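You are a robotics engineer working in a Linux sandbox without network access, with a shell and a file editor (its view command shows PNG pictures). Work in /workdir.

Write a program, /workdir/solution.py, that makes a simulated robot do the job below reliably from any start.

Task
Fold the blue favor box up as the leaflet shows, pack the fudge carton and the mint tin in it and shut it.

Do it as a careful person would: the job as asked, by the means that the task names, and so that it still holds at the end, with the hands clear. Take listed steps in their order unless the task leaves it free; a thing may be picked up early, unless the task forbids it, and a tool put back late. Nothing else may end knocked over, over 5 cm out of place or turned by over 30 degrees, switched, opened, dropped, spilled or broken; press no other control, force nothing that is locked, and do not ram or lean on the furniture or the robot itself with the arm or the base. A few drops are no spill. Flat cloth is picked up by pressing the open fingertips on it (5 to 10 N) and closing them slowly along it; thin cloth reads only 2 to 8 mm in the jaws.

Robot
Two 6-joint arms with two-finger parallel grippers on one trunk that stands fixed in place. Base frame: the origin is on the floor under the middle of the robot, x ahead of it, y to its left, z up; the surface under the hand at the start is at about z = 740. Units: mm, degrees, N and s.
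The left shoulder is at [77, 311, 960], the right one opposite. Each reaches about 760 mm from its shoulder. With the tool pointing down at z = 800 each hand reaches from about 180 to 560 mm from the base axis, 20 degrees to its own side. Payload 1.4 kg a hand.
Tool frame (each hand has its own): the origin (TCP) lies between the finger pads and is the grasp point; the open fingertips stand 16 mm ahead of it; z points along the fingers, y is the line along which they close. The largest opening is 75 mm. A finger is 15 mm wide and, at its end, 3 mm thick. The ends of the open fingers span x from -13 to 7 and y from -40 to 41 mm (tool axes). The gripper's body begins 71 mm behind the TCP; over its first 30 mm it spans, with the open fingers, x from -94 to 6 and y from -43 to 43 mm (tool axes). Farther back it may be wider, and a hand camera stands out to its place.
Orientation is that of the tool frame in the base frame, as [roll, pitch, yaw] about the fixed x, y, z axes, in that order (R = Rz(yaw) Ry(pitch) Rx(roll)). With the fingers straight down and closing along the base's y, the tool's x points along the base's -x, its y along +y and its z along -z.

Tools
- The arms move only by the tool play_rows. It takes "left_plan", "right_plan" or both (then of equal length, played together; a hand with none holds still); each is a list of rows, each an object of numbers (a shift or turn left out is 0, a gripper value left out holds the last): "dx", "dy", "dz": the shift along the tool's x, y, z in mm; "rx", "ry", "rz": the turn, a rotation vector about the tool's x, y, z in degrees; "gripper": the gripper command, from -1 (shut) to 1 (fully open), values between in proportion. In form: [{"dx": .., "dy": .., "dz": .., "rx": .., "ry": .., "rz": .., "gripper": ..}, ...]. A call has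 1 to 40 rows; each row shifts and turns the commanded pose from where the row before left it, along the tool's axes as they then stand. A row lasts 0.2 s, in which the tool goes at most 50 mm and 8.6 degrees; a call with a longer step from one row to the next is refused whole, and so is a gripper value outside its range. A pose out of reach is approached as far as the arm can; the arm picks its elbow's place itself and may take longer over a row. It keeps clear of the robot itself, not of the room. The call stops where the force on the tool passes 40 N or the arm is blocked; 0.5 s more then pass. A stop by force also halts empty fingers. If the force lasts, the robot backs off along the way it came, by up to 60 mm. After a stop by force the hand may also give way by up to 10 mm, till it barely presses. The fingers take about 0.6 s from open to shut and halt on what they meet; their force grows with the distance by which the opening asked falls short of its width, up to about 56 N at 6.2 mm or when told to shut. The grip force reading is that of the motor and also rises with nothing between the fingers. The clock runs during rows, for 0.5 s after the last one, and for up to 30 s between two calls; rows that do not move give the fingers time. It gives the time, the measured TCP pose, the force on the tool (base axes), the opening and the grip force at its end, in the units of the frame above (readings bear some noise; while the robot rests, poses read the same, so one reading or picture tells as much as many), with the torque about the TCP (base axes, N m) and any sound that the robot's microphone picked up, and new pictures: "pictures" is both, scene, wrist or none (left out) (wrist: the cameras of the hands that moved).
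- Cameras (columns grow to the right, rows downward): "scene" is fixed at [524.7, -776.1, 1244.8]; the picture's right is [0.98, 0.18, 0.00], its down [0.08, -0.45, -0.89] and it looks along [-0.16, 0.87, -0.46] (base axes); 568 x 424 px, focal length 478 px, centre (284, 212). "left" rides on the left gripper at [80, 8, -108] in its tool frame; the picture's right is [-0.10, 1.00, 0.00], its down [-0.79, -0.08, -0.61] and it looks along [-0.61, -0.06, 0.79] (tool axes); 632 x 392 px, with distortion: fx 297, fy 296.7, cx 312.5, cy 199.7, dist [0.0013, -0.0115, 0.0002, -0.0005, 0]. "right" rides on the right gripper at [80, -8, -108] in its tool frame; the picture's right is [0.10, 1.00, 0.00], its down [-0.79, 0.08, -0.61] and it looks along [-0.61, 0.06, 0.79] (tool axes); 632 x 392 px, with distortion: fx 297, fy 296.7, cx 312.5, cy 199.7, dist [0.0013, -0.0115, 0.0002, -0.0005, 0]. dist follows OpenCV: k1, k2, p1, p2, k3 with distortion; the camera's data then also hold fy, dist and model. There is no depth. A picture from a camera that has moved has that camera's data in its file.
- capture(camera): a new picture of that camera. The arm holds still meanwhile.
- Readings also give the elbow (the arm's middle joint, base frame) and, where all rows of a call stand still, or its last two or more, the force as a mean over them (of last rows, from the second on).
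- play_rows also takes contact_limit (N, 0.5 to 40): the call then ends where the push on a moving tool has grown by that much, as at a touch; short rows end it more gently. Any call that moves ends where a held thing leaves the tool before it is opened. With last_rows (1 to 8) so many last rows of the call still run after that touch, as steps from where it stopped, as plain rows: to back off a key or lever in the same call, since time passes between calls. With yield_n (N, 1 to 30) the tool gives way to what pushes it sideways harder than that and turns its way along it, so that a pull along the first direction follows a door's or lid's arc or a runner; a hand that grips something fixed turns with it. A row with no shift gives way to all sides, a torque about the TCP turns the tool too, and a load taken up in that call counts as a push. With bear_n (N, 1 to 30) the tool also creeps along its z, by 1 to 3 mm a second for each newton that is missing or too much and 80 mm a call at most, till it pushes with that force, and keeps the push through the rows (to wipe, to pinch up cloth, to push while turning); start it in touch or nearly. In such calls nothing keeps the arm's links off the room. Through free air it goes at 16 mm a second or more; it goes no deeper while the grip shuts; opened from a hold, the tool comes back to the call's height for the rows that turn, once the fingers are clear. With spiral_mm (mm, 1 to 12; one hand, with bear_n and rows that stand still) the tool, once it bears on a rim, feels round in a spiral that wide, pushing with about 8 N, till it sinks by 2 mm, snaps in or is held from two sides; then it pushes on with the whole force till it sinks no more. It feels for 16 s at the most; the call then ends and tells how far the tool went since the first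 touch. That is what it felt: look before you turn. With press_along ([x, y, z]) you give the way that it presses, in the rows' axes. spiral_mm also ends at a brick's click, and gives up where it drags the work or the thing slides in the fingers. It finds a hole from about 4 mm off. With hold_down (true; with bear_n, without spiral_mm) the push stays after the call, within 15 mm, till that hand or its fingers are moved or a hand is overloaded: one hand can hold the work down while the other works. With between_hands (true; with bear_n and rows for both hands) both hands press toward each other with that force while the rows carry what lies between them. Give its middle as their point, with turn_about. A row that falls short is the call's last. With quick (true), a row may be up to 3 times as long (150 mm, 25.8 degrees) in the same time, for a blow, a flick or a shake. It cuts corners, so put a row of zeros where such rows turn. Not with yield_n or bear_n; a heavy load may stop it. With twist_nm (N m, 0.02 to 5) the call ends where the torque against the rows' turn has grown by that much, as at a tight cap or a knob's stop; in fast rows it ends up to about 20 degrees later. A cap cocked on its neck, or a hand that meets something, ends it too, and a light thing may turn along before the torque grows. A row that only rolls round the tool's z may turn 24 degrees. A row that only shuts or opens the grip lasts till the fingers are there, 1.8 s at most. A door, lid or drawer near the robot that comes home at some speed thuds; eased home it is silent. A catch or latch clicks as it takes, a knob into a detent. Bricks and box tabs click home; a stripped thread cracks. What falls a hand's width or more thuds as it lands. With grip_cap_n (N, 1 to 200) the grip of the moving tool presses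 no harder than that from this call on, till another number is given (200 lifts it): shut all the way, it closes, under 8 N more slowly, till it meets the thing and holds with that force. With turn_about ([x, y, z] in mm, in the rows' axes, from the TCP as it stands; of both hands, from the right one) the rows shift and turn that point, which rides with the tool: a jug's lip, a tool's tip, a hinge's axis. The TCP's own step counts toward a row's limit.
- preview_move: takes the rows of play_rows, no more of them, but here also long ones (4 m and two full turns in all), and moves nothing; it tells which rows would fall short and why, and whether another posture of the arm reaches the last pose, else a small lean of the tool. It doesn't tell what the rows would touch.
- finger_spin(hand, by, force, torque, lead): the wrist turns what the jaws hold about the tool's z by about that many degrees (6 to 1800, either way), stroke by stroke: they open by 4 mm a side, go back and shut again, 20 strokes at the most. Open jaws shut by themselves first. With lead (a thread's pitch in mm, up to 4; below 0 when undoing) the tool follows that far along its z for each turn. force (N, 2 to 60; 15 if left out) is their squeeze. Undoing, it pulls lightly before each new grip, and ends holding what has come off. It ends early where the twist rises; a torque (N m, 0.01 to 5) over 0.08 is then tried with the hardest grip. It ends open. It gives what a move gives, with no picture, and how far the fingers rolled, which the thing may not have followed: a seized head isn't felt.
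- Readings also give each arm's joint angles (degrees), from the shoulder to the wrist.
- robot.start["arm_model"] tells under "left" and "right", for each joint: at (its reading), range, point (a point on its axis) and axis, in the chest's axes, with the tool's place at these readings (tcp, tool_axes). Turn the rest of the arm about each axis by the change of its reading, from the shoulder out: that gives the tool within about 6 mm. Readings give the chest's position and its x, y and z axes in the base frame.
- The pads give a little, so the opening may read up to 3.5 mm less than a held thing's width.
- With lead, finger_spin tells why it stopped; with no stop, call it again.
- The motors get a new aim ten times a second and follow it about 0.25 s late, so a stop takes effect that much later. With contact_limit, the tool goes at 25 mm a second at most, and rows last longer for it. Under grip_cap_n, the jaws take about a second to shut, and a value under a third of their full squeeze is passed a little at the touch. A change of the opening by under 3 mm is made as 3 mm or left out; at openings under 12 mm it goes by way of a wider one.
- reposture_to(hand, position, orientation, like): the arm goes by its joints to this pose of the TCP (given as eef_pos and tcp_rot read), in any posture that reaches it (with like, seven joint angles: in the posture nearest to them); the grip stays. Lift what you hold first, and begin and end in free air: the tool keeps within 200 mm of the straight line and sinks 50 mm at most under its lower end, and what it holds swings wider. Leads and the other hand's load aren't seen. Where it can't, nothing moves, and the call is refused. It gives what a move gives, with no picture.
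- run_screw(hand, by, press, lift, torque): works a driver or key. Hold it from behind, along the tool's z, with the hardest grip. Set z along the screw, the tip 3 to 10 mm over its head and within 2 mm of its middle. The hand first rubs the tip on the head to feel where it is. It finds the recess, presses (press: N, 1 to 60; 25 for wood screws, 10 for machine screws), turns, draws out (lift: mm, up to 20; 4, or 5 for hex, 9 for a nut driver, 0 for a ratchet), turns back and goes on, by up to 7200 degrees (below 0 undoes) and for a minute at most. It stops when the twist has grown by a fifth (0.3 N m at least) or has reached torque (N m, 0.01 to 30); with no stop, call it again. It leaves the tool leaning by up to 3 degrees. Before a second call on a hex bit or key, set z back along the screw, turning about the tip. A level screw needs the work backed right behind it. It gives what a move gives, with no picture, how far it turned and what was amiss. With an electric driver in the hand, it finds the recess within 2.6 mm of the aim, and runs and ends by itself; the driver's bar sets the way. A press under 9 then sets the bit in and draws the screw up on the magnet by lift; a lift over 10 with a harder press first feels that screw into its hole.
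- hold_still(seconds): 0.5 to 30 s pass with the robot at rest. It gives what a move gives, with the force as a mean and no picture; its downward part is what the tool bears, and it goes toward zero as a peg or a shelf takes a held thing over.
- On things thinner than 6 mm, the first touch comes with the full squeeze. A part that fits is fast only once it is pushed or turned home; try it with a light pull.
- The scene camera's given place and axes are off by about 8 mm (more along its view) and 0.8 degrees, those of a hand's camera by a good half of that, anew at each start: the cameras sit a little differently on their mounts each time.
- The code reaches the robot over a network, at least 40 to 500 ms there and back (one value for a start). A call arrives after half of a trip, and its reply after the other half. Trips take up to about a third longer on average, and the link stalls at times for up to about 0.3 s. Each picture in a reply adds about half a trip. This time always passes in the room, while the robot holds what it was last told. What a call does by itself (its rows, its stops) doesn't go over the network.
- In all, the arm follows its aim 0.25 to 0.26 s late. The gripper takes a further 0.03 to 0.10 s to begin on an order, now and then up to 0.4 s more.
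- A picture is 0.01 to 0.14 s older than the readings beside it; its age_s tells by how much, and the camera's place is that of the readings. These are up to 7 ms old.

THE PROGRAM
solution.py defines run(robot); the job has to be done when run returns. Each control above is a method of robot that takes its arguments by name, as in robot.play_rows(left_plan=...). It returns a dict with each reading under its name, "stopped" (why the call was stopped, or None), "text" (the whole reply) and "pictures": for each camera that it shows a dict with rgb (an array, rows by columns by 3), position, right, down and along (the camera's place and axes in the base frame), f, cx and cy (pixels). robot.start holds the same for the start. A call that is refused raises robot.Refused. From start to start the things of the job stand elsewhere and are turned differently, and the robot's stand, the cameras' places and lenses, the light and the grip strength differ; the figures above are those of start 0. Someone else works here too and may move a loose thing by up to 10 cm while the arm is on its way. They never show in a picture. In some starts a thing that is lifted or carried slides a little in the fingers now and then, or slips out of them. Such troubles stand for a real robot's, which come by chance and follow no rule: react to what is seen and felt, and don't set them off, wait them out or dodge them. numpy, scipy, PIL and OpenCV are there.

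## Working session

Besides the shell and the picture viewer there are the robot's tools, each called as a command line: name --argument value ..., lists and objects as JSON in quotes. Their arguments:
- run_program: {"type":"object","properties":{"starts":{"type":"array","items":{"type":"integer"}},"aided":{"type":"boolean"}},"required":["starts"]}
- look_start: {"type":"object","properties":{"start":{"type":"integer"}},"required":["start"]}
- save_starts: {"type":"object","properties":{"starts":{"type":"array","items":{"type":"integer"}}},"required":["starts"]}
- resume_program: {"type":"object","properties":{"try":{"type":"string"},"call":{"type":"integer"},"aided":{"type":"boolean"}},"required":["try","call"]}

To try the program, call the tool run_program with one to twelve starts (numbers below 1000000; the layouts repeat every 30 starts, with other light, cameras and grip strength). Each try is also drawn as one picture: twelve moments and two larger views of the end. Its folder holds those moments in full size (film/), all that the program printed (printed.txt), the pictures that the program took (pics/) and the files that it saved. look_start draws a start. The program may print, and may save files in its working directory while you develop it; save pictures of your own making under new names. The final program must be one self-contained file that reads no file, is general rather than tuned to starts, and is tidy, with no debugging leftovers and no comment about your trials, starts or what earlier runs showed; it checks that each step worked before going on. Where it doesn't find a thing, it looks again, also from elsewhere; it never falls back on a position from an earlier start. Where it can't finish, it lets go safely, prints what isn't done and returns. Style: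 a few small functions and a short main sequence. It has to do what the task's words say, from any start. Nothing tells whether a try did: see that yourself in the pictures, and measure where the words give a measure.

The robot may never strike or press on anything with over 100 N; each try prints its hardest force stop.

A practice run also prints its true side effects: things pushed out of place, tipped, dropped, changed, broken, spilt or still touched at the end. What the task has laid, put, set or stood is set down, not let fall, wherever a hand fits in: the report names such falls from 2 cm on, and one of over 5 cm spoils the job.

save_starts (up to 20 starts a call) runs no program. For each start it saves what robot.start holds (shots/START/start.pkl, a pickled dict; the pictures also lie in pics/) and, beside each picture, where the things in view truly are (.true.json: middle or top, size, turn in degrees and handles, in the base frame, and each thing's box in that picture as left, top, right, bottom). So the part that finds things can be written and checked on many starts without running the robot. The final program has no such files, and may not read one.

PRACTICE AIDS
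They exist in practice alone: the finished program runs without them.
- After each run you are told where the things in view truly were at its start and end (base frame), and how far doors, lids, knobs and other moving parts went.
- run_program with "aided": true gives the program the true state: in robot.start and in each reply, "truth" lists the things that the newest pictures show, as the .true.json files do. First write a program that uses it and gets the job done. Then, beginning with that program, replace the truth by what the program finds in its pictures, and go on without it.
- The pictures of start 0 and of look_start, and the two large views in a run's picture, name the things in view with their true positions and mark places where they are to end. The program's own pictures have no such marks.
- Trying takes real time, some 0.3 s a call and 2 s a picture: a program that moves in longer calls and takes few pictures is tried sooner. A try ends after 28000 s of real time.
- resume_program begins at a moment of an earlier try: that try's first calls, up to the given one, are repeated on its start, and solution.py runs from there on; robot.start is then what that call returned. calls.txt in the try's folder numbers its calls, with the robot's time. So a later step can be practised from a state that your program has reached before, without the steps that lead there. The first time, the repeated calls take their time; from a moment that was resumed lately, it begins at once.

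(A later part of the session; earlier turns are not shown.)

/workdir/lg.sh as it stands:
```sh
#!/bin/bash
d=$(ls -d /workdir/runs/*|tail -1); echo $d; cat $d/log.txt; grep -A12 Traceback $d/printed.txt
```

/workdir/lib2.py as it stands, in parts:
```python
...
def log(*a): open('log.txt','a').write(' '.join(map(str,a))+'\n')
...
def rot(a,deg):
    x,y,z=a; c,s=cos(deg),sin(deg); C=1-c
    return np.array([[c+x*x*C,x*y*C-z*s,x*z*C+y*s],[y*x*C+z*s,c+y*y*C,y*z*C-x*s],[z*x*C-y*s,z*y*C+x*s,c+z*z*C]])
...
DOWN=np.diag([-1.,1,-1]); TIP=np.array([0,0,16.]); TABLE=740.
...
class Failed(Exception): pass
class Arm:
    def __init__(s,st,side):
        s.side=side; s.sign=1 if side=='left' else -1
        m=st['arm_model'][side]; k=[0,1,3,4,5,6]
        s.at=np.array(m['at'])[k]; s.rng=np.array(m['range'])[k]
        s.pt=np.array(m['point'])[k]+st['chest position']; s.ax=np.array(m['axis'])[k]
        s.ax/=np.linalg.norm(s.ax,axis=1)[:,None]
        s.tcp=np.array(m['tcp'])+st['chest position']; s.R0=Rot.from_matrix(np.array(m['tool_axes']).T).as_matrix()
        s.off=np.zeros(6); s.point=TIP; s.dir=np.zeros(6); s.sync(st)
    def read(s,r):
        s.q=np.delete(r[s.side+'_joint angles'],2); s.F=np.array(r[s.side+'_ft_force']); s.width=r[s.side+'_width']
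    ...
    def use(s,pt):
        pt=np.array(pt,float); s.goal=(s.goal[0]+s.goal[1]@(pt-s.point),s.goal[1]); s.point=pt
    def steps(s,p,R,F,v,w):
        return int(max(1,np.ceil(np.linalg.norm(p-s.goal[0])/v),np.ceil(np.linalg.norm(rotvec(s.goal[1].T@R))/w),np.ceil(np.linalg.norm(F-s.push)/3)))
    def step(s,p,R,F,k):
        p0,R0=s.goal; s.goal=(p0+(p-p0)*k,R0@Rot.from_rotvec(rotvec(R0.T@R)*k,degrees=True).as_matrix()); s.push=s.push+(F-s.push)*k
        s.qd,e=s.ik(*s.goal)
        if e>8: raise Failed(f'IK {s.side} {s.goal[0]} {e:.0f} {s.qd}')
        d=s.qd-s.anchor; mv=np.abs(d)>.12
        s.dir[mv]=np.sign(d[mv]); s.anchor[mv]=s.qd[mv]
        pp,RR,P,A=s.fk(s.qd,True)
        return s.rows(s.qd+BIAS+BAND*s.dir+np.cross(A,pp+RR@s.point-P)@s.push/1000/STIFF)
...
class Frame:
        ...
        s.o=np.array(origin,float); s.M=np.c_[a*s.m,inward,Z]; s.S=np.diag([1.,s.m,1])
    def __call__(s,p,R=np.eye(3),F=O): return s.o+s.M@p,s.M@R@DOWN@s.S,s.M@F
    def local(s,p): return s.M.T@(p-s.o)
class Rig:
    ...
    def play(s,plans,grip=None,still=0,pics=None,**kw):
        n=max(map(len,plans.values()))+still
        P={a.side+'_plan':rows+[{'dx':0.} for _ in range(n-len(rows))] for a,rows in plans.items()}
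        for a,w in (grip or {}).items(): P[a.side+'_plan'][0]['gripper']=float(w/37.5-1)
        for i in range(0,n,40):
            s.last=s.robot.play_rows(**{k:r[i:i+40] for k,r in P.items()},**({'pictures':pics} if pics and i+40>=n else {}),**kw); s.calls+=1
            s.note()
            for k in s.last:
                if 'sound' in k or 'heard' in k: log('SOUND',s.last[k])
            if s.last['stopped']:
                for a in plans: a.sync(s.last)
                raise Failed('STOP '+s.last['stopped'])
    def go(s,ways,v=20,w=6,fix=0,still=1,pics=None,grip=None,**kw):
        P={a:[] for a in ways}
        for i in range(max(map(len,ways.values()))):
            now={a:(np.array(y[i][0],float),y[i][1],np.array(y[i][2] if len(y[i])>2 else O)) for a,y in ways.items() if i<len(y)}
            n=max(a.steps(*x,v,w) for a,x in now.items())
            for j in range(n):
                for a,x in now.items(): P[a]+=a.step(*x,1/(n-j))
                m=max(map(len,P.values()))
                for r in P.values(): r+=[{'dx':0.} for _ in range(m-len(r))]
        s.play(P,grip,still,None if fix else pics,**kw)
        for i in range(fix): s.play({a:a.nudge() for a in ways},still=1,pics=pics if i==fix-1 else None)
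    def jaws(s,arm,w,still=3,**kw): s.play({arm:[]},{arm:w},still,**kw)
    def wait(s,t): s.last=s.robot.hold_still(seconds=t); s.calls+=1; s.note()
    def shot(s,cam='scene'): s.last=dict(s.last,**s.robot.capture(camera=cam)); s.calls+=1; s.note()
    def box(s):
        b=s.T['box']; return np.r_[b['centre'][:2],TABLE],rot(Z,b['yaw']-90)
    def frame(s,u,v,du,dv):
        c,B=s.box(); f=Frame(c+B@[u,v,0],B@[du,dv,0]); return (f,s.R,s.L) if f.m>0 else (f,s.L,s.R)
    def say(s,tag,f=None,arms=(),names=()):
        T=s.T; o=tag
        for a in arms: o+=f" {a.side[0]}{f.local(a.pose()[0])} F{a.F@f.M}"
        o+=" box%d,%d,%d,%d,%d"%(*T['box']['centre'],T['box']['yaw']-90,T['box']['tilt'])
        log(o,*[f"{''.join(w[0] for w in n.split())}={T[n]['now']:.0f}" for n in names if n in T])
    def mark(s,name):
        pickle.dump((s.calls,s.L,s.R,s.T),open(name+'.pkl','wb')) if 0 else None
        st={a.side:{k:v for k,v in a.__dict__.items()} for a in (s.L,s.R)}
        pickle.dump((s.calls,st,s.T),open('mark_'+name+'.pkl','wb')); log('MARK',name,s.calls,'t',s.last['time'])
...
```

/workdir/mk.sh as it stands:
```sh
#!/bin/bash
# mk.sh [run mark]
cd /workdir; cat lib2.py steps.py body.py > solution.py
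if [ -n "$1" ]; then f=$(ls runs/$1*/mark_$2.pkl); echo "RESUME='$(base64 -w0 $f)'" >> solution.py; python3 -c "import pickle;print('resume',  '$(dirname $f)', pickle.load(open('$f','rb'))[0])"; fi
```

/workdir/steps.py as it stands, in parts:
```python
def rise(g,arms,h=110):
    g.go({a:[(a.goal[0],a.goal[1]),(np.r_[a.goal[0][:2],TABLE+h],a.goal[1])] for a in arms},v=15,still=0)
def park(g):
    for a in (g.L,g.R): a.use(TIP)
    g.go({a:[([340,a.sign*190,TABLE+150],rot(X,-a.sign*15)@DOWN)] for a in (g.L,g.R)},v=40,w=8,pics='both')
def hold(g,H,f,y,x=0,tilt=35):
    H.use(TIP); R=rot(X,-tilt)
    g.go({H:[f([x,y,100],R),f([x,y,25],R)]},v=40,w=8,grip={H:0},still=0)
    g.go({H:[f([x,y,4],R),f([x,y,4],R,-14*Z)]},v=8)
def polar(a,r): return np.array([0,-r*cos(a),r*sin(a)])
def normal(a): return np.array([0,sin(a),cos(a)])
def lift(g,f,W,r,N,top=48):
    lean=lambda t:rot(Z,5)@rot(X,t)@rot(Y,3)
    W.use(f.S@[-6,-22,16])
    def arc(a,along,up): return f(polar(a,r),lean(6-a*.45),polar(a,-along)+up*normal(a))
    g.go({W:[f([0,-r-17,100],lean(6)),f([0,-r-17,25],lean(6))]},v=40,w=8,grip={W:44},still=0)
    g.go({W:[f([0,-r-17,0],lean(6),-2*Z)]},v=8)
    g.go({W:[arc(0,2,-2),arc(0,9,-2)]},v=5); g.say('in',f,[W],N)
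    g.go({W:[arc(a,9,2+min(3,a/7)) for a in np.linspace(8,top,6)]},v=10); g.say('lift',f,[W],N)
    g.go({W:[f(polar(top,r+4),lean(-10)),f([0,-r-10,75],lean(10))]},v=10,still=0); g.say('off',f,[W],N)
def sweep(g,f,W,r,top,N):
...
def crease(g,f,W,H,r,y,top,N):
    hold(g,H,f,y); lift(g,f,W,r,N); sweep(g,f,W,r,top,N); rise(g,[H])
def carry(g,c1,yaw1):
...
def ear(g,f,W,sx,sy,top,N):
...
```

```bash
cd /workdir && ./lg.sh; tail -3 runs/029_start0/calls.txt | cut -c1-200
```

```text
/workdir/runs/030_start0
carry left (7, np.float64(9.607984871797889))
width 2.0
carry left (9, np.float64(44.62984096468617))
width 2.0
carried box344,80,742,-270,0 ls=80 rs=78 lfe=-1 rfe=-1
MARK carried 64 t 134.6
gripped 2.2 l[ 78. -94.  35.] F[-5. -2.  3.] box346,81,742,90,0 ls=86 rs=78 lfe=24 rfe=-1
ear 48 l[ 62. -85.  33.] F[-7. -3.  3.] box346,81,741,90,0 ls=91 rs=78 lfe=48 rfe=-1
ear 97 l[ 53. -57.  34.] F[6. 3. 2.] box346,81,741,90,0 ls=92 rs=78 lfe=96 rfe=-1
ear 145 l[ 68. -30.  35.] F[3. 0. 3.] box346,81,742,90,0 ls=92 rs=78 lfe=145 rfe=-1
held l[ 68. -30.  35.] F[3. 2. 2.] box346,81,742,90,1 ls=92 rs=78 lfe=145 rfe=-1
free l[ 53. -61.  95.] F[ 0. -0. -3.] box346,81,741,90,0 ls=81 rs=78 lfe=86 rfe=-1
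gripped 2.0 l[-79. -89.  37.] F[ 1.  2. -4.] box342,83,743,-269,1 ls=81 rs=86 lfe=86 rfe=25
ear 48 l[-65. -81.  32.] F[-5. -3.  4.] box342,83,741,-269,0 ls=81 rs=90 lfe=86 rfe=48
ear 97 l[-56. -54.  32.] F[-5. -4.  3.] box342,83,741,-269,0 ls=81 rs=90 lfe=86 rfe=97
ear 145 l[-70. -27.  33.] F[3. 4. 1.] box342,83,741,-269,0 ls=81 rs=90 lfe=86 rfe=144
held l[-70. -28.  33.] F[2. 4. 1.] box342,83,741,-269,0 ls=81 rs=90 lfe=86 rfe=145
free l[-47. -58. 100.] F[-0.  1. -3.] box342,83,741,-269,0 ls=81 rs=78 lfe=86 rfe=86
ears box341,83,742,-269,0 ls=81 rs=78 lfe=86 rfe=86
MARK ears 92 t 207.4
43 93.4 s play_rows
44 95.2 s play_rows
45 97.0 s play_rows
```

```bash
cd /workdir
python3 - <<'E'
s=open('/workdir/lib2.py').read()
s=s.replace("""                for a,x in now.items(): P[a]+=a.step(*x,1/(n-j))
""","""                for a,x in now.items():
                    P[a]+=a.step(*x,1/(n-j))
                    if len(ways[a][i])>3 and ways[a][i][3] is not None: a.w+=(ways[a][i][3]-a.w)/(n-j); P[a][-1]['gripper']=float(a.w/37.5-1)
""")
s=s.replace("P[a.side+'_plan'][0]['gripper']=float(w/37.5-1)","P[a.side+'_plan'][0]['gripper']=float(w/37.5-1); a.w=w")
s=s.replace("def __call__(s,p,R=np.eye(3),F=O): return s.o+s.M@p,s.M@R@DOWN@s.S,s.M@F","def __call__(s,p,R=np.eye(3),F=O,w=None): return s.o+s.M@p,s.M@R@DOWN@s.S,s.M@F,w")
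s=s.replace("class Arm:\n","class Arm:\n    w=75\n")
s=s.replace("""            for k in s.last:
                if 'sound' in k or 'heard' in k: log('SOUND',s.last[k])
""","""            for k in s.last['text'].splitlines():
                if 'sound' in k or 'heard' in k or 'click' in k: log('SOUND',k)
""")
open('/workdir/lib2.py','w').write(s)
E
cat >> steps.py <<'E'
def roll(g,f,W,N):
    """f: origin on the front wall's hinge"""
    W.use(TIP); R=rot(X,35)
    g.go({W:[f([0,-125,70],R),f([0,-125,5],R)]},v=15,w=8,grip={W:0},still=0); g.say('low',f,[W],N)
    g.go({W:[f([0,-98,5],R,Y)]},v=6,still=0); g.say('under',f,[W],N)
    for b in (15,30,45,60,75,90):
        g.go({W:[f(polar(b,55)+polar(1.6*b,27)-4*normal(1.6*b),R,normal(1.6*b)*(40+2.6*b)/80)]},v=8,still=0); g.say(f'up {b}',f,[W],N)
    g.shot()
    def at(y,z,t,w,F): return f(np.array([0,y,z])-rot(X,t)@Y*w/2,rot(X,t),np.array(F),w)
    for x in ((30,70,22,48,[0,3,-3]),(33,56,18,46,[0,3,-6]),(32,42,10,42,[0,5,-5]),(28,28,3,36,[0,6,-3]),(18,20,0,26,[0,6,-2])):
        g.go({W:[at(*x)]},v=6); g.say(f'roll {x[:4]} w{W.width}',f,[W],N)
    g.shot()
    g.go({W:[at(3.5,20,0,0,[0,6,-2])]},v=3,still=4); g.say(f'pinch w{W.width}',f,[W],N)
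    g.wait(5); g.shot()
    g.go({W:[at(3.5,20,0,0,[0,0,0])]}); g.jaws(W,50); g.say('open',f,[W],N); rise(g,[W],120)
E
cat > body.py <<'E'
def main(g):
    N=['left side','right side','left front ear','right front ear','front wall','wall top','inner wall']
    f,W,H=g.frame(116.5,0,-1,0); hold(g,H,f,135); lift(g,f,W,51.5,N); g.mark('lifted')
    f,W,H=g.frame(61.5,0,-1,0); roll(g,f,W,N); rise(g,[H]); park(g); g.say('rolled',None,[],N); g.mark('rolled')
E
./mk.sh 030 ears
```

```text
resume runs/030_start0 92
```

resume_program --try "runs/030_start0" --call 92 --aided true

```text
start 0: the program ran to its end; ended at 260 s after 30 calls; force stops 0; side effects: none; picture: runs/031_start0/film.png
truly, at the start (base frame, mm): blue favor box middle [403.0, -22.0, 741.0], turned 106.0 degrees; fudge carton middle [449.0, 230.0, 749.0], turned -125.0 degrees; blue favor box inside top [401.0, -22.0, 743.0], turned 106.0 degrees; mint tin middle [407.0, -253.0, 749.0], turned -165.0 degrees; blue favor box left lid wing middle [264.0, -165.0, 741.0], turned to 0.0 degrees (shut 90.0, open 0.0); blue favor box left back ear middle [349.0, -153.0, 741.0], turned to 0.0 degrees (shut 90.0, open 0.0); blue favor box lid middle [240.0, -67.0, 741.0], turned to -0.0 degrees (shut 90.0, open 0.0); blue favor box back wall middle [319.0, -45.0, 741.0], turned to -0.0 degrees (shut 90.0, open 0.0); blue favor box left side middle [433.0, -130.0, 741.0], turned to -0.0 degrees (shut 90.0, open 0.0); blue favor box lid flap middle [165.0, -88.0, 741.0], turned to -0.0 degrees (shut 90.0, open 0.0); blue favor box right lid wing middle [210.0, 29.0, 741.0], turned to 0.0 degrees (shut 90.0, open 0.0); blue favor box left front ear middle [517.0, -106.0, 741.0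], turned to -0.0 degrees (shut 90.0, open 0.0); blue favor box right back ear middle [289.0, 63.0, 741.0], turned to 0.0 degrees (shut 90.0, open 0.0); blue favor box front wall middle [487.0, 1.0, 741.0], turned to -0.0 degrees (shut 90.0, open 0.0); blue favor box right side middle [373.0, 86.0, 741.0], turned to -0.0 degrees (shut 90.0, open 0.0); blue favor box wall top middle [515.0, 9.0, 741.0], turned to -0.0 degrees (shut 90.0, open 0.0)
truly, at the end (base frame, mm): blue favor box middle [343.0, 81.0, 742.0], turned -179.0 degrees; fudge carton middle [422.0, 273.0, 749.0], turned 177.0 degrees; blue favor box inside top [343.0, 79.0, 743.0], turned -179.0 degrees; mint tin middle [407.0, -253.0, 749.0], turned -165.0 degrees; blue favor box right front ear middle [279.0, 140.0, 772.0], turned to 85.9 degrees (shut 90.0, open 0.0); blue favor box left front ear middle [404.0, 142.0, 771.0], turned to 85.1 degrees (shut 90.0, open 0.0); blue favor box wall top middle [341.0, 197.0, 742.0], turned to 2.3 degrees (shut 90.0, open 0.0); blue favor box front wall middle [342.0, 168.0, 742.0], turned to 0.0 degrees (shut 90.0, open 0.0); blue favor box inner wall middle [341.0, 225.0, 743.0], turned to -0.1 degrees (shut 90.0, open 0.0); blue favor box lid flap middle [345.0, -166.0, 742.0], turned to -0.0 degrees (shut 90.0, open 0.0); blue favor box lid middle [344.0, -89.0, 742.0], turned to -0.0 degrees (shut 90.0, open 0.0); blue favor box right side middle [251.0, 80.0, 767.0], turned to 78.4 degrees (shut 90.0, open 0.0); blue favor box left side middle [433.0, 82.0, 767.0], turned to 80.7 degrees (shut 90.0, open 0.0); blue favor box right lid wing middle [244.0, -93.0, 742.0], turned to 0.2 degrees (shut 90.0, open 0.0); blue favor box left lid wing middle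 [445.0, -91.0, 742.0], turned to 0.2 degrees (shut 90.0, open 0.0); blue favor box back wall middle [343.0, -7.0, 742.0], turned to 0.0 degrees (shut 90.0, open 0.0)
truly, parts that move: blue favor box left lid wing turns from 90 (shut) to 0 (open) degrees: 0 at the start, 0 to 0.3 on the way, 0.2 at the end; blue favor box left back ear turns from 90 (shut) to 0 (open) degrees: 0 at the start, -1.1 to 0 on the way, -0.9 at the end; blue favor box lid turns from 90 (shut) to 0 (open) degrees: -0 at the start, -0.1 to 0.3 on the way, -0 at the end; blue favor box back wall turns from 90 (shut) to 0 (open) degrees: -0 at the start, -0.8 to 1.2 on the way, 0 at the end; blue favor box left side turns from 90 (shut) to 0 (open) degrees: -0 at the start, -0 to 91.7 on the way, 80.7 at the end; blue favor box lid flap turns from 90 (shut) to 0 (open) degrees: -0 at the start, -0 to -0 on the way, -0 at the end; blue favor box right lid wing turns from 90 (shut) to 0 (open) degrees: 0 at the start, 0 to 0.2 on the way, 0.2 at the end; blue favor box left front ear turns from 90 (shut) to 0 (open) degrees: -0 at the start, -1 to 145.2 on the way, 85.1 at the end
```

```bash
cd /workdir && ./lg.sh; tail -1 runs/030_start0/calls.txt | cut -c1-200
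```

```text
/workdir/runs/031_start0
in l[ -4. -49.  -1.] F[-6. -9.  6.] box342,83,741,-269,0 ls=81 rs=78 lfe=86 rfe=86 fw=0 wt=-0 iw=0
lift l[ -3. -35.  35.] F[ -5. -13.   4.] box342,81,741,-269,0 ls=81 rs=78 lfe=86 rfe=86 fw=5 wt=17 iw=15
off l[  3. -64.  75.] F[-1.  1. -4.] box342,81,741,-269,0 ls=81 rs=78 lfe=86 rfe=86 fw=0 wt=2 iw=-0
MARK lifted 99 t 222.7
low l[  -4. -124.    3.] F[ 0. -0.  2.] box342,81,741,-269,0 ls=81 rs=78 lfe=86 rfe=86 fw=0 wt=2 iw=-0
under l[   2. -110.    1.] F[ 4. -9. -2.] box342,81,741,-269,0 ls=81 rs=78 lfe=86 rfe=86 fw=-0 wt=2 iw=-1
up 15 l[   0. -106.   11.] F[  3. -12.  -2.] box343,80,741,-269,0 ls=81 rs=78 lfe=86 rfe=86 fw=0 wt=7 iw=4
up 30 l[  3. -65.  46.] F[ 0. -2. -4.] box343,80,741,-269,0 ls=81 rs=78 lfe=86 rfe=86 fw=-0 wt=2 iw=-0
up 45 l[  5. -44.  68.] F[ 1. -1. -2.] box343,80,741,-269,0 ls=81 rs=78 lfe=86 rfe=86 fw=-0 wt=2 iw=-0
up 60 l[  6. -21.  78.] F[ 2. -1. -2.] box343,80,741,-269,0 ls=81 rs=78 lfe=86 rfe=86 fw=-0 wt=2 iw=-0
up 75 l[ 5.  0. 79.] F[ 1. -2. -3.] box343,80,741,-269,0 ls=81 rs=78 lfe=86 rfe=86 fw=-0 wt=2 iw=-0
up 90 l[ 3. 22. 69.] F[-3. -2.  2.] box343,80,741,-269,0 ls=81 rs=78 lfe=86 rfe=86 fw=-0 wt=2 iw=-0
roll (30, 70, 22, 48) w48.0 l[ 0. 14. 57.] F[-5. -2.  0.] box343,80,741,-269,0 ls=81 rs=78 lfe=86 rfe=86 fw=-0 wt=2 iw=-0
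roll (33, 56, 18, 46) w44.9 l[ 1. 14. 39.] F[-4. -3.  2.] box343,80,741,-269,0 ls=81 rs=78 lfe=86 rfe=86 fw=-0 wt=2 iw=-0
roll (32, 42, 10, 42) w42.0 l[ 4. 32. 34.] F[-4. -2.  1.] box343,80,741,-269,0 ls=81 rs=78 lfe=86 rfe=86 fw=-0 wt=2 iw=-0
roll (28, 28, 3, 36) w36.0 l[ 9. 42. 27.] F[-4. -3.  1.] box343,80,741,-269,0 ls=81 rs=78 lfe=86 rfe=86 fw=-0 wt=2 iw=-0
roll (18, 20, 0, 26) w26.0 l[11. 37. 22.] F[-4. -3.  0.] box343,80,741,-269,0 ls=81 rs=78 lfe=86 rfe=86 fw=-0 wt=2 iw=-0
pinch w0.0 l[ 9. 33. 20.] F[ 0. -0.  3.] box343,80,741,-269,0 ls=81 rs=78 lfe=86 rfe=86 fw=-0 wt=2 iw=-0
open l[-3.  0. 16.] F[-0.  1.  1.] box343,80,741,-269,0 ls=81 rs=78 lfe=85 rfe=86 fw=-0 wt=2 iw=-0
rolled box343,81,742,-269,0 ls=81 rs=78 lfe=85 rfe=86 fw=0 wt=2 iw=-0
MARK rolled 122 t 259.7
92 207.4 s play_rows
```

```bash
cd /workdir
python3 - <<'E'
s=open('/workdir/steps.py').read()
s=s.replace("lean(6-a*.45),polar(a,-along)","lean(max(6-a*.45,-18)),polar(a,-along)")
s=s.replace("g.go({W:[arc(a,9,2+min(3,a/7)) for a in np.linspace(8,top,6)]},v=10)","g.go({W:[arc(a,np.interp(a,[45,80],[9,2]),2+min(3,a/7)) for a in np.arange(8,top+1,8)]},v=10)")
s=s.replace("f(polar(top,r+4),lean(-10)),f([0,-r-10,75],lean(10))","f(polar(top,r+4),lean(-10)),f([0,-r-10,85],lean(10))")
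open('/workdir/steps.py','w').write(s)
E
sed -i 's/lift(g,f,W,51.5,N)/lift(g,f,W,51.5,N,80)/' body.py; ./mk.sh 030 ears
```

```text
resume runs/030_start0 92
```

resume_program --try "runs/030_start0" --call 92 --aided true

```text
start 0: the program ran to its end; ended at 261 s after 30 calls; force stops 0; side effects: none; picture: runs/032_start0/film.png
truly, at the start (base frame, mm): blue favor box middle [403.0, -22.0, 741.0], turned 106.0 degrees; fudge carton middle [449.0, 230.0, 749.0], turned -125.0 degrees; blue favor box inside top [401.0, -22.0, 743.0], turned 106.0 degrees; mint tin middle [407.0, -253.0, 749.0], turned -165.0 degrees; blue favor box left lid wing middle [264.0, -165.0, 741.0], turned to 0.0 degrees (shut 90.0, open 0.0); blue favor box left back ear middle [349.0, -153.0, 741.0], turned to 0.0 degrees (shut 90.0, open 0.0); blue favor box lid middle [240.0, -67.0, 741.0], turned to -0.0 degrees (shut 90.0, open 0.0); blue favor box back wall middle [319.0, -45.0, 741.0], turned to -0.0 degrees (shut 90.0, open 0.0); blue favor box left side middle [433.0, -130.0, 741.0], turned to -0.0 degrees (shut 90.0, open 0.0); blue favor box lid flap middle [165.0, -88.0, 741.0], turned to -0.0 degrees (shut 90.0, open 0.0); blue favor box right lid wing middle [210.0, 29.0, 741.0], turned to 0.0 degrees (shut 90.0, open 0.0); blue favor box left front ear middle [517.0, -106.0, 741.0], turned to -0.0 degrees (shut 90.0, open 0.0); blue favor box right back ear middle [289.0, 63.0, 741.0], turned to 0.0 degrees (shut 90.0, open 0.0); blue favor box front wall middle [487.0, 1.0, 741.0], turned to -0.0 degrees (shut 90.0, open 0.0); blue favor box right side middle [373.0, 86.0, 741.0], turned to -0.0 degrees (shut 90.0, open 0.0);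 blue favor box wall top middle [515.0, 9.0, 741.0], turned to -0.0 degrees (shut 90.0, open 0.0)
truly, at the end (base frame, mm): blue favor box middle [342.0, 81.0, 741.0], turned -179.0 degrees; fudge carton middle [422.0, 273.0, 749.0], turned 177.0 degrees; blue favor box inside top [342.0, 80.0, 743.0], turned -179.0 degrees; mint tin middle [407.0, -253.0, 749.0], turned -165.0 degrees; blue favor box inner wall middle [341.0, 154.0, 801.0], turned to 74.7 degrees (shut 90.0, open 0.0); blue favor box wall top middle [340.0, 175.0, 785.0], turned to 23.2 degrees (shut 90.0, open 0.0); blue favor box front wall middle [341.0, 159.0, 762.0], turned to 52.1 degrees (shut 90.0, open 0.0); blue favor box right front ear middle [278.0, 141.0, 772.0], turned to 84.7 degrees (shut 90.0, open 0.0); blue favor box left front ear middle [403.0, 143.0, 771.0], turned to 85.8 degrees (shut 90.0, open 0.0); blue favor box lid flap middle [346.0, -165.0, 742.0], turned to -0.0 degrees (shut 90.0, open 0.0); blue favor box lid middle [345.0, -88.0, 742.0], turned to -0.0 degrees (shut 90.0, open 0.0); blue favor box left side middle [433.0, 83.0, 767.0], turned to 80.9 degrees (shut 90.0, open 0.0); blue favor box right side middle [250.0, 80.0, 767.0], turned to 78.5 degrees (shut 90.0, open 0.0); blue favor box right lid wing middle [244.0, -92.0, 742.0], turned to 0.2 degrees (shut 90.0, open 0.0); blue favor box left lid wing middle [446.0, -89.0, 742.0], turned to 0.2 degrees (shut 90.0, open 0.0); blue favor box back wall middle [343.0, -6.0, 741.0], turned to 0.0 degrees (shut 90.0, open 0.0)
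truly, parts that move: blue favor box left lid wing turns from 90 (shut) to 0 (open) degrees: 0 at the start, 0 to 0.2 on the way, 0.2 at the end; blue favor box left back ear turns from 90 (shut) to 0 (open) degrees: 0 at the start, -9.6 to 0 on the way, -1.4 at the end; blue favor box lid turns from 90 (shut) to 0 (open) degrees: -0 at the start, -0 to 0.1 on the way, -0 at the end; blue favor box back wall turns from 90 (shut) to 0 (open) degrees: -0 at the start, -0 to 0.2 on the way, 0 at the end; blue favor box left side turns from 90 (shut) to 0 (open) degrees: -0 at the start, -0 to 86.8 on the way, 80.9 at the end; blue favor box lid flap turns from 90 (shut) to 0 (open) degrees: -0 at the start, -0 to -0 on the way, -0 at the end; blue favor box right lid wing turns from 90 (shut) to 0 (open) degrees: 0 at the start, 0 to 0.2 on the way, 0.2 at the end; blue favor box left front ear turns from 90 (shut) to 0 (open) degrees: -0 at the start, -0 to 111.2 on the way, 85.8 at the end
```

```bash
cd /workdir && ./lg.sh | sed 's/box3/b3/; s/,74[12],/,/'
```

```text
/workdir/runs/032_start0
in l[ -3. -48.  -1.] F[-5. -9.  6.] b341,83,-269,0 ls=81 rs=78 lfe=86 rfe=86 fw=0 wt=0 iw=0
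lift l[ 1. 16. 45.] F[-4. -3.  2.] b342,82,-269,0 ls=81 rs=78 lfe=86 rfe=86 fw=0 wt=15 iw=-1
off l[ -0. -64.  83.] F[ 5.  1. -2.] b342,82,-269,0 ls=81 rs=78 lfe=86 rfe=86 fw=0 wt=15 iw=-1
MARK lifted 99 t 223.1
low l[  -3. -124.    3.] F[ 0. -0.  2.] b342,82,-269,0 ls=81 rs=78 lfe=86 rfe=86 fw=0 wt=15 iw=-1
under l[  -4. -105.    2.] F[ 4. -8. -2.] b342,82,-269,0 ls=81 rs=78 lfe=86 rfe=86 fw=-0 wt=14 iw=-1
up 15 l[ -4. -98.  19.] F[  3. -12.   1.] b342,82,-269,0 ls=81 rs=78 lfe=86 rfe=86 fw=-0 wt=27 iw=6
up 30 l[ -2. -75.  43.] F[-1. -4. -2.] b342,82,-269,0 ls=81 rs=78 lfe=86 rfe=86 fw=8 wt=43 iw=12
up 45 l[ -0. -55.  62.] F[ 1. -4. -2.] b342,82,-269,0 ls=81 rs=78 lfe=86 rfe=86 fw=28 wt=44 iw=11
up 60 l[  2. -30.  74.] F[ 0. -4. -1.] b342,82,-269,0 ls=81 rs=78 lfe=86 rfe=86 fw=52 wt=40 iw=9
up 75 l[ 3. -5. 77.] F[ 0. -3. -3.] b342,82,-269,0 ls=81 rs=78 lfe=86 rfe=86 fw=76 wt=32 iw=6
up 90 l[ 3. 19. 72.] F[-4. -5.  5.] b342,82,-269,0 ls=80 rs=78 lfe=98 rfe=98 fw=92 wt=37 iw=7
roll (30, 70, 22, 48) w47.9 l[ 3. 12. 62.] F[-4. -4.  2.] b342,82,-269,0 ls=80 rs=78 lfe=111 rfe=106 fw=93 wt=49 iw=11
roll (33, 56, 18, 46) w44.9 l[ 3. 17. 53.] F[-5. -8. 10.] b342,82,-269,0 ls=81 rs=81 lfe=111 rfe=111 fw=93 wt=57 iw=20
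roll (32, 42, 10, 42) w41.4 l[ 3. 19. 53.] F[ -4. -10.  15.] b342,82,-269,0 ls=82 rs=82 lfe=111 rfe=112 fw=93 wt=56 iw=27
roll (28, 28, 3, 36) w35.6 l[ 2. 22. 53.] F[ -3. -10.  18.] b342,81,-269,0 ls=84 rs=84 lfe=110 rfe=111 fw=92 wt=53 iw=38
roll (18, 20, 0, 26) w28.8 l[ 3. 20. 52.] F[ -5. -10.  20.] b342,81,-269,0 ls=84 rs=84 lfe=110 rfe=110 fw=92 wt=46 iw=50
pinch w18.8 l[ 2. 13. 51.] F[ 3. -6. 25.] b342,81,-269,0 ls=85 rs=85 lfe=100 rfe=101 fw=91 wt=6 iw=104
open l[-1.  2. 24.] F[2. 1. 6.] b342,81,-269,0 ls=86 rs=86 lfe=90 rfe=90 fw=89 wt=38 iw=110
rolled b342,81,-269,0 ls=81 rs=78 lfe=86 rfe=85 fw=52 wt=23 iw=75
MARK rolled 122 t 261.1
```

```bash
cd /workdir
cat > body.py <<'E'
def main(g):
    N=['left side','right side','left front ear','right front ear']
    crease(g,*g.frame(0,-86.5,0,1),51.3,112,148,N); park(g); g.mark('side1')
    crease(g,*g.frame(0,86.5,0,-1),51.3,112,148,N); park(g); g.say('end',None,[],N); g.mark('side2')
    carry(g,(345,80),90); g.say('carried',None,[],N); g.mark('carried')
    f,W,H=g.frame(0,0,-1,0); hold(g,H,f,90); ear(g,f,W,1,-1,125,N); ear(g,f,W,-1,-1,125,N); rise(g,[H]); park(g); g.say('ears',None,[],N); g.mark('ears')
E
./mk.sh; cat > lg.sh <<'E'
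#!/bin/bash
d=$(ls -d /workdir/runs/*|tail -1); echo $d; cat $d/log.txt | sed -E 's/box([0-9]+,-?[0-9]+),74[12]/b\1/; s/\.( +|\])/\1/g; s/\[ +/[/g; s/  +/ /g' | grep -vE "${1:-zzzz}"; grep -A12 Traceback $d/printed.txt
E
```

```text
(no output)
```

run_program --starts '[0]' --aided true

```text
start 0: the program ran to its end; ended at 204 s after 92 calls; force stops 0; side effects: none; picture: runs/033_start0/film.png
truly, at the start (base frame, mm): blue favor box middle [403.0, -22.0, 741.0], turned 106.0 degrees; fudge carton middle [449.0, 230.0, 749.0], turned -125.0 degrees; blue favor box inside top [401.0, -22.0, 743.0], turned 106.0 degrees; mint tin middle [407.0, -253.0, 749.0], turned -165.0 degrees; blue favor box left lid wing middle [264.0, -165.0, 741.0], turned to 0.0 degrees (shut 90.0, open 0.0); blue favor box left back ear middle [349.0, -153.0, 741.0], turned to 0.0 degrees (shut 90.0, open 0.0); blue favor box lid middle [240.0, -67.0, 741.0], turned to -0.0 degrees (shut 90.0, open 0.0); blue favor box back wall middle [319.0, -45.0, 741.0], turned to -0.0 degrees (shut 90.0, open 0.0); blue favor box left side middle [433.0, -130.0, 741.0], turned to -0.0 degrees (shut 90.0, open 0.0); blue favor box lid flap middle [165.0, -88.0, 741.0], turned to -0.0 degrees (shut 90.0, open 0.0); blue favor box right lid wing middle [210.0, 29.0, 741.0], turned to 0.0 degrees (shut 90.0, open 0.0); blue favor box left front ear middle [517.0, -106.0, 741.0], turned to -0.0 degrees (shut 90.0, open 0.0); blue favor box right back ear middle [289.0, 63.0, 741.0], turned to 0.0 degrees (shut 90.0, open 0.0); blue favor box front wall middle [487.0, 1.0, 741.0], turned to -0.0 degrees (shut 90.0, open 0.0); blue favor box right side middle [373.0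, 86.0, 741.0], turned to -0.0 degrees (shut 90.0, open 0.0); blue favor box wall top middle [515.0, 9.0, 741.0], turned to -0.0 degrees (shut 90.0, open 0.0)
truly, at the end (base frame, mm): blue favor box middle [346.0, 83.0, 742.0], turned -180.0 degrees; fudge carton middle [425.0, 273.0, 749.0], turned 177.0 degrees; blue favor box inside top [346.0, 81.0, 743.0], turned -180.0 degrees; mint tin middle [407.0, -253.0, 749.0], turned -165.0 degrees; blue favor box right front ear middle [286.0, 149.0, 769.0], turned to 73.4 degrees (shut 90.0, open 0.0); blue favor box left front ear middle [405.0, 150.0, 768.0], turned to 73.8 degrees (shut 90.0, open 0.0); blue favor box wall top middle [346.0, 199.0, 742.0], turned to -0.0 degrees (shut 90.0, open 0.0); blue favor box front wall middle [346.0, 170.0, 742.0], turned to 0.0 degrees (shut 90.0, open 0.0); blue favor box inner wall middle [346.0, 227.0, 742.0], turned to -0.0 degrees (shut 90.0, open 0.0); blue favor box lid flap middle [348.0, -164.0, 742.0], turned to -0.0 degrees (shut 90.0, open 0.0); blue favor box right side middle [258.0, 82.0, 767.0], turned to 86.5 degrees (shut 90.0, open 0.0); blue favor box lid middle [347.0, -86.0, 742.0], turned to 0.2 degrees (shut 90.0, open 0.0); blue favor box left side middle [434.0, 83.0, 767.0], turned to 87.8 degrees (shut 90.0, open 0.0); blue favor box right lid wing middle [247.0, -90.0, 742.0], turned to 0.1 degrees (shut 90.0, open 0.0); blue favor box left lid wing middle [448.0, -89.0, 742.0], turned to 0.1 degrees (shut 90.0, open 0.0); blue favor box right back ear middle [254.0, -4.0, 767.0], turned to -10.7 degrees (shut 90.0, open 0.0)
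truly, parts that move: blue favor box left lid wing turns from 90 (shut) to 0 (open) degrees: 0 at the start, 0 to 0.1 on the way, 0.1 at the end; blue favor box left back ear turns from 90 (shut) to 0 (open) degrees: 0 at the start, -31.2 to 0 on the way, -14.5 at the end; blue favor box lid turns from 90 (shut) to 0 (open) degrees: -0 at the start, -0.1 to 0.2 on the way, 0.2 at the end; blue favor box back wall turns from 90 (shut) to 0 (open) degrees: -0 at the start, -0.2 to 1.5 on the way, -0 at the end; blue favor box left side turns from 90 (shut) to 0 (open) degrees: -0 at the start, -0 to 147.6 on the way, 87.8 at the end; blue favor box lid flap turns from 90 (shut) to 0 (open) degrees: -0 at the start, -0 to -0 on the way, -0 at the end; blue favor box right lid wing turns from 90 (shut) to 0 (open) degrees: 0 at the start, 0 to 0.1 on the way, 0.1 at the end; blue favor box left front ear turns from 90 (shut) to 0 (open) degrees: -0 at the start, -31.2 to 125.5 on the way, 73.8 at the end
```

```bash
cd /workdir && ./lg.sh '^(push [3579]|low|under|in |width)'
```

```text
/workdir/runs/033_start0
lift r[0 -17 44] F[-6 -9 6] b403,-23,15,0 ls=67 rs=0 lfe=-0 rfe=0
off r[0 -65 79] F[0 0 -3] b403,-23,15,0 ls=31 rs=0 lfe=-0 rfe=0
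push 101 r[-3 14 34] F[6 -4 -2] b403,-23,15,0 ls=118 rs=0 lfe=-0 rfe=0
push 124 r[-3 25 25] F[1 -5 5] b403,-23,15,0 ls=135 rs=0 lfe=-1 rfe=0
push 148 r[-3 29 21] F[-1 -8 10] b403,-23,15,0 ls=141 rs=0 lfe=-12 rfe=0
nudge r[-2 30 19] F[-8 -8 12] b403,-23,15,0 ls=144 rs=0 lfe=-21 rfe=0
nudge r[-3 31 19] F[-10 -7 11] b403,-23,15,0 ls=146 rs=0 lfe=-26 rfe=0
held r[-3 32 18] F[-8 -7 9] b403,-23,15,0 ls=148 rs=0 lfe=-31 rfe=0
back r[0 -51 85] F[0 2 -4] b404,-23,15,0 ls=88 rs=0 lfe=-15 rfe=-0
MARK side1 22 t 48.4
lift l[-2 -25 39] F[-5 -15 4] b406,-27,15,0 ls=84 rs=50 lfe=-8 rfe=0
off l[1 -63 81] F[5 4 -1] b406,-27,15,0 ls=84 rs=22 lfe=-7 rfe=0
push 101 l[3 10 38] F[-4 -6 1] b406,-27,15,0 ls=84 rs=100 lfe=-7 rfe=0
push 124 l[2 26 29] F[-3 -6 4] b406,-27,15,0 ls=84 rs=128 lfe=-7 rfe=0
push 148 l[2 31 22] F[-5 -12 13] b406,-27,15,0 ls=84 rs=141 lfe=-7 rfe=-10
nudge l[2 32 22] F[-3 -10 12] b406,-27,15,0 ls=84 rs=143 lfe=-7 rfe=-19
nudge l[1 32 21] F[3 -6 12] b406,-27,15,0 ls=83 rs=144 lfe=-7 rfe=-21
held l[1 33 20] F[2 -6 11] b406,-27,15,0 ls=83 rs=145 lfe=-7 rfe=-25
back l[2 -50 92] F[1 1 -3] b406,-27,15,0 ls=83 rs=86 lfe=-7 rfe=-11
end b406,-27,15,0 ls=83 rs=86 lfe=-11 rfe=-11
MARK side2 44 t 94.9
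carry left (7, np.float64(9.607984871797889))
carry left (9, np.float64(44.62984096468617))
carried b346,80,-270,0 ls=83 rs=86 lfe=-11 rfe=-11
MARK carried 64 t 134.1
gripped 2.1 l[78 -95 34] F[-5 -3 3] b349,82,89,0 ls=86 rs=86 lfe=26 rfe=-11
ear 42 l[66 -88 32] F[-7 -4 4] b349,82,89,0 ls=91 rs=86 lfe=42 rfe=-11
ear 83 l[52 -65 32] F[-0 1 4] b349,82,89,0 ls=91 rs=86 lfe=84 rfe=-11
ear 125 l[60 -39 33] F[5 2 2] b349,82,89,0 ls=92 rs=86 lfe=125 rfe=-11
held l[59 -38 33] F[4 2 0] b349,82,89,0 ls=92 rs=86 lfe=126 rfe=-11
free l[54 -69 96] F[0 -0 -3] b349,82,89,0 ls=88 rs=86 lfe=74 rfe=-11
gripped 2.0 l[-77 -89 38] F[2 2 -3] box346,83,743,-270,2 ls=88 rs=85 lfe=74 rfe=24
ear 42 l[-65 -85 32] F[-4 -3 4] b346,83,-270,0 ls=88 rs=90 lfe=74 rfe=41
ear 83 l[-54 -63 32] F[-3 -3 3] b346,83,-270,0 ls=88 rs=90 lfe=74 rfe=82
ear 125 l[-60 -39 32] F[-3 -2 4] b346,83,-270,0 ls=88 rs=89 lfe=74 rfe=124
held l[-60 -39 32] F[-3 -4 2] b346,83,-270,0 ls=88 rs=89 lfe=74 rfe=125
free l[-48 -67 100] F[-0 2 -2] b346,83,-270,0 ls=88 rs=86 lfe=74 rfe=73
ears b346,83,-270,0 ls=88 rs=86 lfe=74 rfe=73
MARK ears 92 t 203.9
```

```bash
cd /workdir && python3 - <<'E'
s=open('/workdir/steps.py').read()
s=s.replace("""g.go({W:[arc(a,np.interp(a,[45,80],[9,2]),2+min(3,a/7)) for a in np.arange(8,top+1,8)]},v=10); g.say('lift',f,[W],N)""",
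"""
    for a in np.arange(8,top+1,8): g.go({W:[arc(a,np.interp(a,[20,55,80],[9,3,1]),2+min(2,a/10))]},v=10,still=0); g.say(f'lift {a}',f,[W],N)""")
s=s.replace("""(30,70,22,48,[0,3,-3]),(33,56,18,46,[0,3,-6]),(32,42,10,42,[0,5,-5]),(28,28,3,36,[0,6,-3]),(18,20,0,26,[0,6,-2])""",
"""(26,68,22,48,[0,2,-3]),(30,54,18,46,[0,2,-6]),(30,42,10,42,[0,2,-7]),(27,28,3,36,[0,3,-6]),(18,20,0,26,[0,4,-4])""")
s=s.replace("for b in (15,30,45,60,75,90):","for b in (15,30,45,60,75,86):")
open('/workdir/steps.py','w').write(s)
E
cat > body.py <<'E'
def main(g):
    N=['left side','right side','left front ear','right front ear','front wall','wall top','inner wall']
    f,W,H=g.frame(115,0,-1,0); hold(g,H,f,135); lift(g,f,W,53,N[4:],80); g.mark('lifted')
    f,W,H=g.frame(61.5,0,-1,0); roll(g,f,W,N); rise(g,[H]); park(g); g.say('rolled',None,[],N); g.mark('rolled')
E
./mk.sh 033 ears
```

```text
resume runs/033_start0 92
```

resume_program --try "runs/033_start0" --call 92 --aided true

```text
start 0: the program ran to its end; ended at 262 s after 39 calls; force stops 0; side effects: none; picture: runs/034_start0/film.png
truly, at the start (base frame, mm): blue favor box middle [403.0, -22.0, 741.0], turned 106.0 degrees; fudge carton middle [449.0, 230.0, 749.0], turned -125.0 degrees; blue favor box inside top [401.0, -22.0, 743.0], turned 106.0 degrees; mint tin middle [407.0, -253.0, 749.0], turned -165.0 degrees; blue favor box left lid wing middle [264.0, -165.0, 741.0], turned to 0.0 degrees (shut 90.0, open 0.0); blue favor box left back ear middle [349.0, -153.0, 741.0], turned to 0.0 degrees (shut 90.0, open 0.0); blue favor box lid middle [240.0, -67.0, 741.0], turned to -0.0 degrees (shut 90.0, open 0.0); blue favor box back wall middle [319.0, -45.0, 741.0], turned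 to -0.0 degrees (shut 90.0, open 0.0); blue favor box left side middle [433.0, -130.0, 741.0], turned to -0.0 degrees (shut 90.0, open 0.0); blue favor box lid flap middle [165.0, -88.0, 741.0], turned to -0.0 degrees (shut 90.0, open 0.0); blue favor box right lid wing middle [210.0, 29.0, 741.0], turned to 0.0 degrees (shut 90.0, open 0.0); blue favor box left front ear middle [517.0, -106.0, 741.0], turned to -0.0 degrees (shut 90.0, open 0.0); blue favor box right back ear middle [289.0, 63.0, 741.0], turned to 0.0 degrees (shut 90.0, open 0.0); blue favor box front wall middle [487.0, 1.0, 741.0], turned to -0.0 degrees (shut 90.0, open 0.0); blue favor box right side middle [373.0, 86.0, 741.0], turned to -0.0 degrees (shut 90.0, open 0.0); blue favor box wall top middle [515.0, 9.0, 741.0], turned to -0.0 degrees (shut 90.0, open 0.0)
truly, at the end (base frame, mm): blue favor box middle [347.0, 82.0, 741.0], turned -180.0 degrees; fudge carton middle [425.0, 273.0, 749.0], turned 177.0 degrees; blue favor box inside top [347.0, 80.0, 743.0], turned -180.0 degrees; mint tin middle [407.0, -253.0, 749.0], turned -165.0 degrees; blue favor box right front ear middle [286.0, 148.0, 769.0], turned to 73.3 degrees (shut 90.0, open 0.0); blue favor box left front ear middle [406.0, 149.0, 768.0], turned to 73.8 degrees (shut 90.0, open 0.0); blue favor box inner wall middle [346.0, 226.0, 746.0], turned to 0.5 degrees (shut 90.0, open 0.0); blue favor box wall top middle [346.0, 198.0, 742.0], turned to 7.7 degrees (shut 90.0, open 0.0); blue favor box lid flap middle [347.0, -165.0, 742.0], turned to -0.0 degrees (shut 90.0, open 0.0); blue favor box front wall middle [346.0, 169.0, 742.0], turned to 0.0 degrees (shut 90.0, open 0.0); blue favor box lid middle [347.0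, -87.0, 742.0], turned to 0.1 degrees (shut 90.0, open 0.0); blue favor box right side middle [259.0, 82.0, 767.0], turned to 86.4 degrees (shut 90.0, open 0.0); blue favor box left side middle [434.0, 82.0, 767.0], turned to 87.8 degrees (shut 90.0, open 0.0); blue favor box right lid wing middle [246.0, -90.0, 742.0], turned to 0.1 degrees (shut 90.0, open 0.0); blue favor box left lid wing middle [448.0, -90.0, 742.0], turned to 0.1 degrees (shut 90.0, open 0.0); blue favor box back wall middle [347.0, -5.0, 741.0], turned to -0.0 degrees (shut 90.0, open 0.0)
truly, parts that move: blue favor box left lid wing turns from 90 (shut) to 0 (open) degrees: 0 at the start, 0 to 0.1 on the way, 0.1 at the end; blue favor box left back ear turns from 90 (shut) to 0 (open) degrees: 0 at the start, -31.2 to 0 on the way, -14.4 at the end; blue favor box lid turns from 90 (shut) to 0 (open) degrees: -0 at the start, -0.1 to 0.2 on the way, 0.1 at the end; blue favor box back wall turns from 90 (shut) to 0 (open) degrees: -0 at the start, -0.2 to 1.5 on the way, -0 at the end; blue favor box left side turns from 90 (shut) to 0 (open) degrees: -0 at the start, -0 to 147.6 on the way, 87.8 at the end; blue favor box lid flap turns from 90 (shut) to 0 (open) degrees: -0 at the start, -0 to -0 on the way, -0 at the end; blue favor box right lid wing turns from 90 (shut) to 0 (open) degrees: 0 at the start, 0 to 0.1 on the way, 0.1 at the end; blue favor box left front ear turns from 90 (shut) to 0 (open) degrees: -0 at the start, -31.2 to 125.5 on the way, 73.8 at the end
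```

```bash
cd /workdir && ./lg.sh
```

```text
/workdir/runs/034_start0
in l[-4 -50 -1] F[-4 -9 5] b346,83,-270,0 fw=0 wt=-0 iw=-0
lift 8 l[-3 -49 8] F[-1 -10 -3] b346,83,-270,0 fw=3 wt=2 iw=1
lift 16 l[-3 -48 15] F[-1 -10 -4] b347,83,-270,0 fw=4 wt=4 iw=4
lift 24 l[-3 -46 22] F[-1 -10 -3] b347,82,-270,0 fw=6 wt=7 iw=6
lift 32 l[-4 -43 29] F[-5 -10 2] b347,82,-270,0 fw=8 wt=10 iw=9
lift 40 l[-4 -42 35] F[-6 -10 2] b347,82,-270,0 fw=10 wt=11 iw=10
lift 48 l[-4 -39 41] F[-5 -10 2] b347,82,-270,0 fw=12 wt=12 iw=11
lift 56 l[-4 -36 47] F[-4 -10 2] b347,82,-270,0 fw=14 wt=13 iw=12
lift 64 l[-5 -33 50] F[-3 -10 2] b347,82,-270,0 fw=15 wt=15 iw=14
lift 72 l[-5 -26 53] F[-4 -6 1] b347,82,-270,0 fw=5 wt=18 iw=6
lift 80 l[-0 8 49] F[-5 -4 2] b347,82,-270,0 fw=0 wt=5 iw=-2
off l[-0 -66 84] F[-0 1 -4] b347,82,-270,0 fw=0 wt=5 iw=-2
MARK lifted 108 t 225.0
low l[-5 -126 2] F[0 1 3] b347,82,-270,0 ls=88 rs=86 lfe=74 rfe=73 fw=0 wt=5 iw=-2
under l[2 -110 2] F[3 -8 -2] b347,82,-270,0 ls=88 rs=86 lfe=74 rfe=73 fw=-0 wt=4 iw=-2
up 15 l[1 -107 14] F[4 -11 -0] b347,82,-270,0 ls=88 rs=86 lfe=74 rfe=73 fw=-0 wt=11 iw=3
up 30 l[-3 -66 45] F[4 -2 -4] b347,82,-270,0 ls=88 rs=86 lfe=74 rfe=73 fw=-0 wt=8 iw=1
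up 45 l[-0 -44 67] F[0 -1 -3] b347,82,-270,0 ls=88 rs=86 lfe=74 rfe=73 fw=-0 wt=8 iw=1
up 60 l[2 -20 78] F[1 -2 -3] b347,82,-270,0 ls=88 rs=86 lfe=74 rfe=73 fw=-0 wt=8 iw=1
up 75 l[4 3 79] F[3 -1 -3] b347,82,-270,0 ls=88 rs=86 lfe=74 rfe=73 fw=-0 wt=8 iw=1
up 86 l[-3 15 71] F[0 -2 3] b347,82,-270,0 ls=88 rs=86 lfe=74 rfe=73 fw=-0 wt=8 iw=1
roll (26, 68, 22, 48) w48.0 l[0 6 55] F[-5 -2 0] b347,82,-270,0 ls=88 rs=86 lfe=74 rfe=73 fw=-0 wt=8 iw=1
roll (30, 54, 18, 46) w44.9 l[1 7 37] F[-3 -2 2] b347,82,-270,0 ls=88 rs=86 lfe=74 rfe=73 fw=-0 wt=8 iw=0
roll (30, 42, 10, 42) w42.0 l[-2 10 27] F[-5 -3 1] b347,82,-270,0 ls=88 rs=86 lfe=74 rfe=73 fw=-0 wt=8 iw=0
roll (27, 28, 3, 36) w36.0 l[3 19 18] F[-4 -3 1] b347,82,-270,0 ls=88 rs=86 lfe=74 rfe=73 fw=-0 wt=8 iw=0
roll (18, 20, 0, 26) w26.0 l[6 23 14] F[-5 -4 1] b347,82,-270,0 ls=88 rs=86 lfe=74 rfe=73 fw=-0 wt=8 iw=0
pinch w0.0 l[5 23 14] F[0 1 -0] b347,82,-270,0 ls=88 rs=86 lfe=74 rfe=73 fw=-0 wt=8 iw=0
open l[-8 -1 12] F[-1 0 0] b347,82,-270,0 ls=88 rs=86 lfe=74 rfe=73 fw=-0 wt=8 iw=0
rolled b347,82,-270,0 ls=88 rs=86 lfe=74 rfe=73 fw=0 wt=8 iw=0
MARK rolled 131 t 262.3
```

```bash
cd /workdir && python3 - <<'E'
s=open('/workdir/steps.py').read()
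s=s.replace("def lift(g,f,W,r,N,top=48):","def lift(g,f,W,r,N,top=48,curl=0):")
s=s.replace("return f(polar(a,r),lean(max","return f(polar(a,r-curl*a*a),lean(max")
s=s.replace("2+min(2,a/10))]","2+min(2,a/10)*50/r)]")
s=s.replace("f(polar(top,r+4),lean(-10)),f([0,-r-10,85],lean(10))","f(polar(top,r+4),lean(-10)),f([0,-r-10,r+20],lean(10))")
open('/workdir/steps.py','w').write(s)
E
cat > body.py <<'E'
def main(g):
    N=['left side','right side','left front ear','right front ear','front wall','wall top','inner wall']
    f,W,H=g.frame(61.5,0,-1,0); hold(g,H,f,82); lift(g,f,W,106.5,N[4:],64,1/260); g.mark('lifted')
    roll(g,f,W,N); rise(g,[H]); park(g); g.say('rolled',None,[],N); g.mark('rolled')
E
./mk.sh 033 ears
```

```text
resume runs/033_start0 92
```

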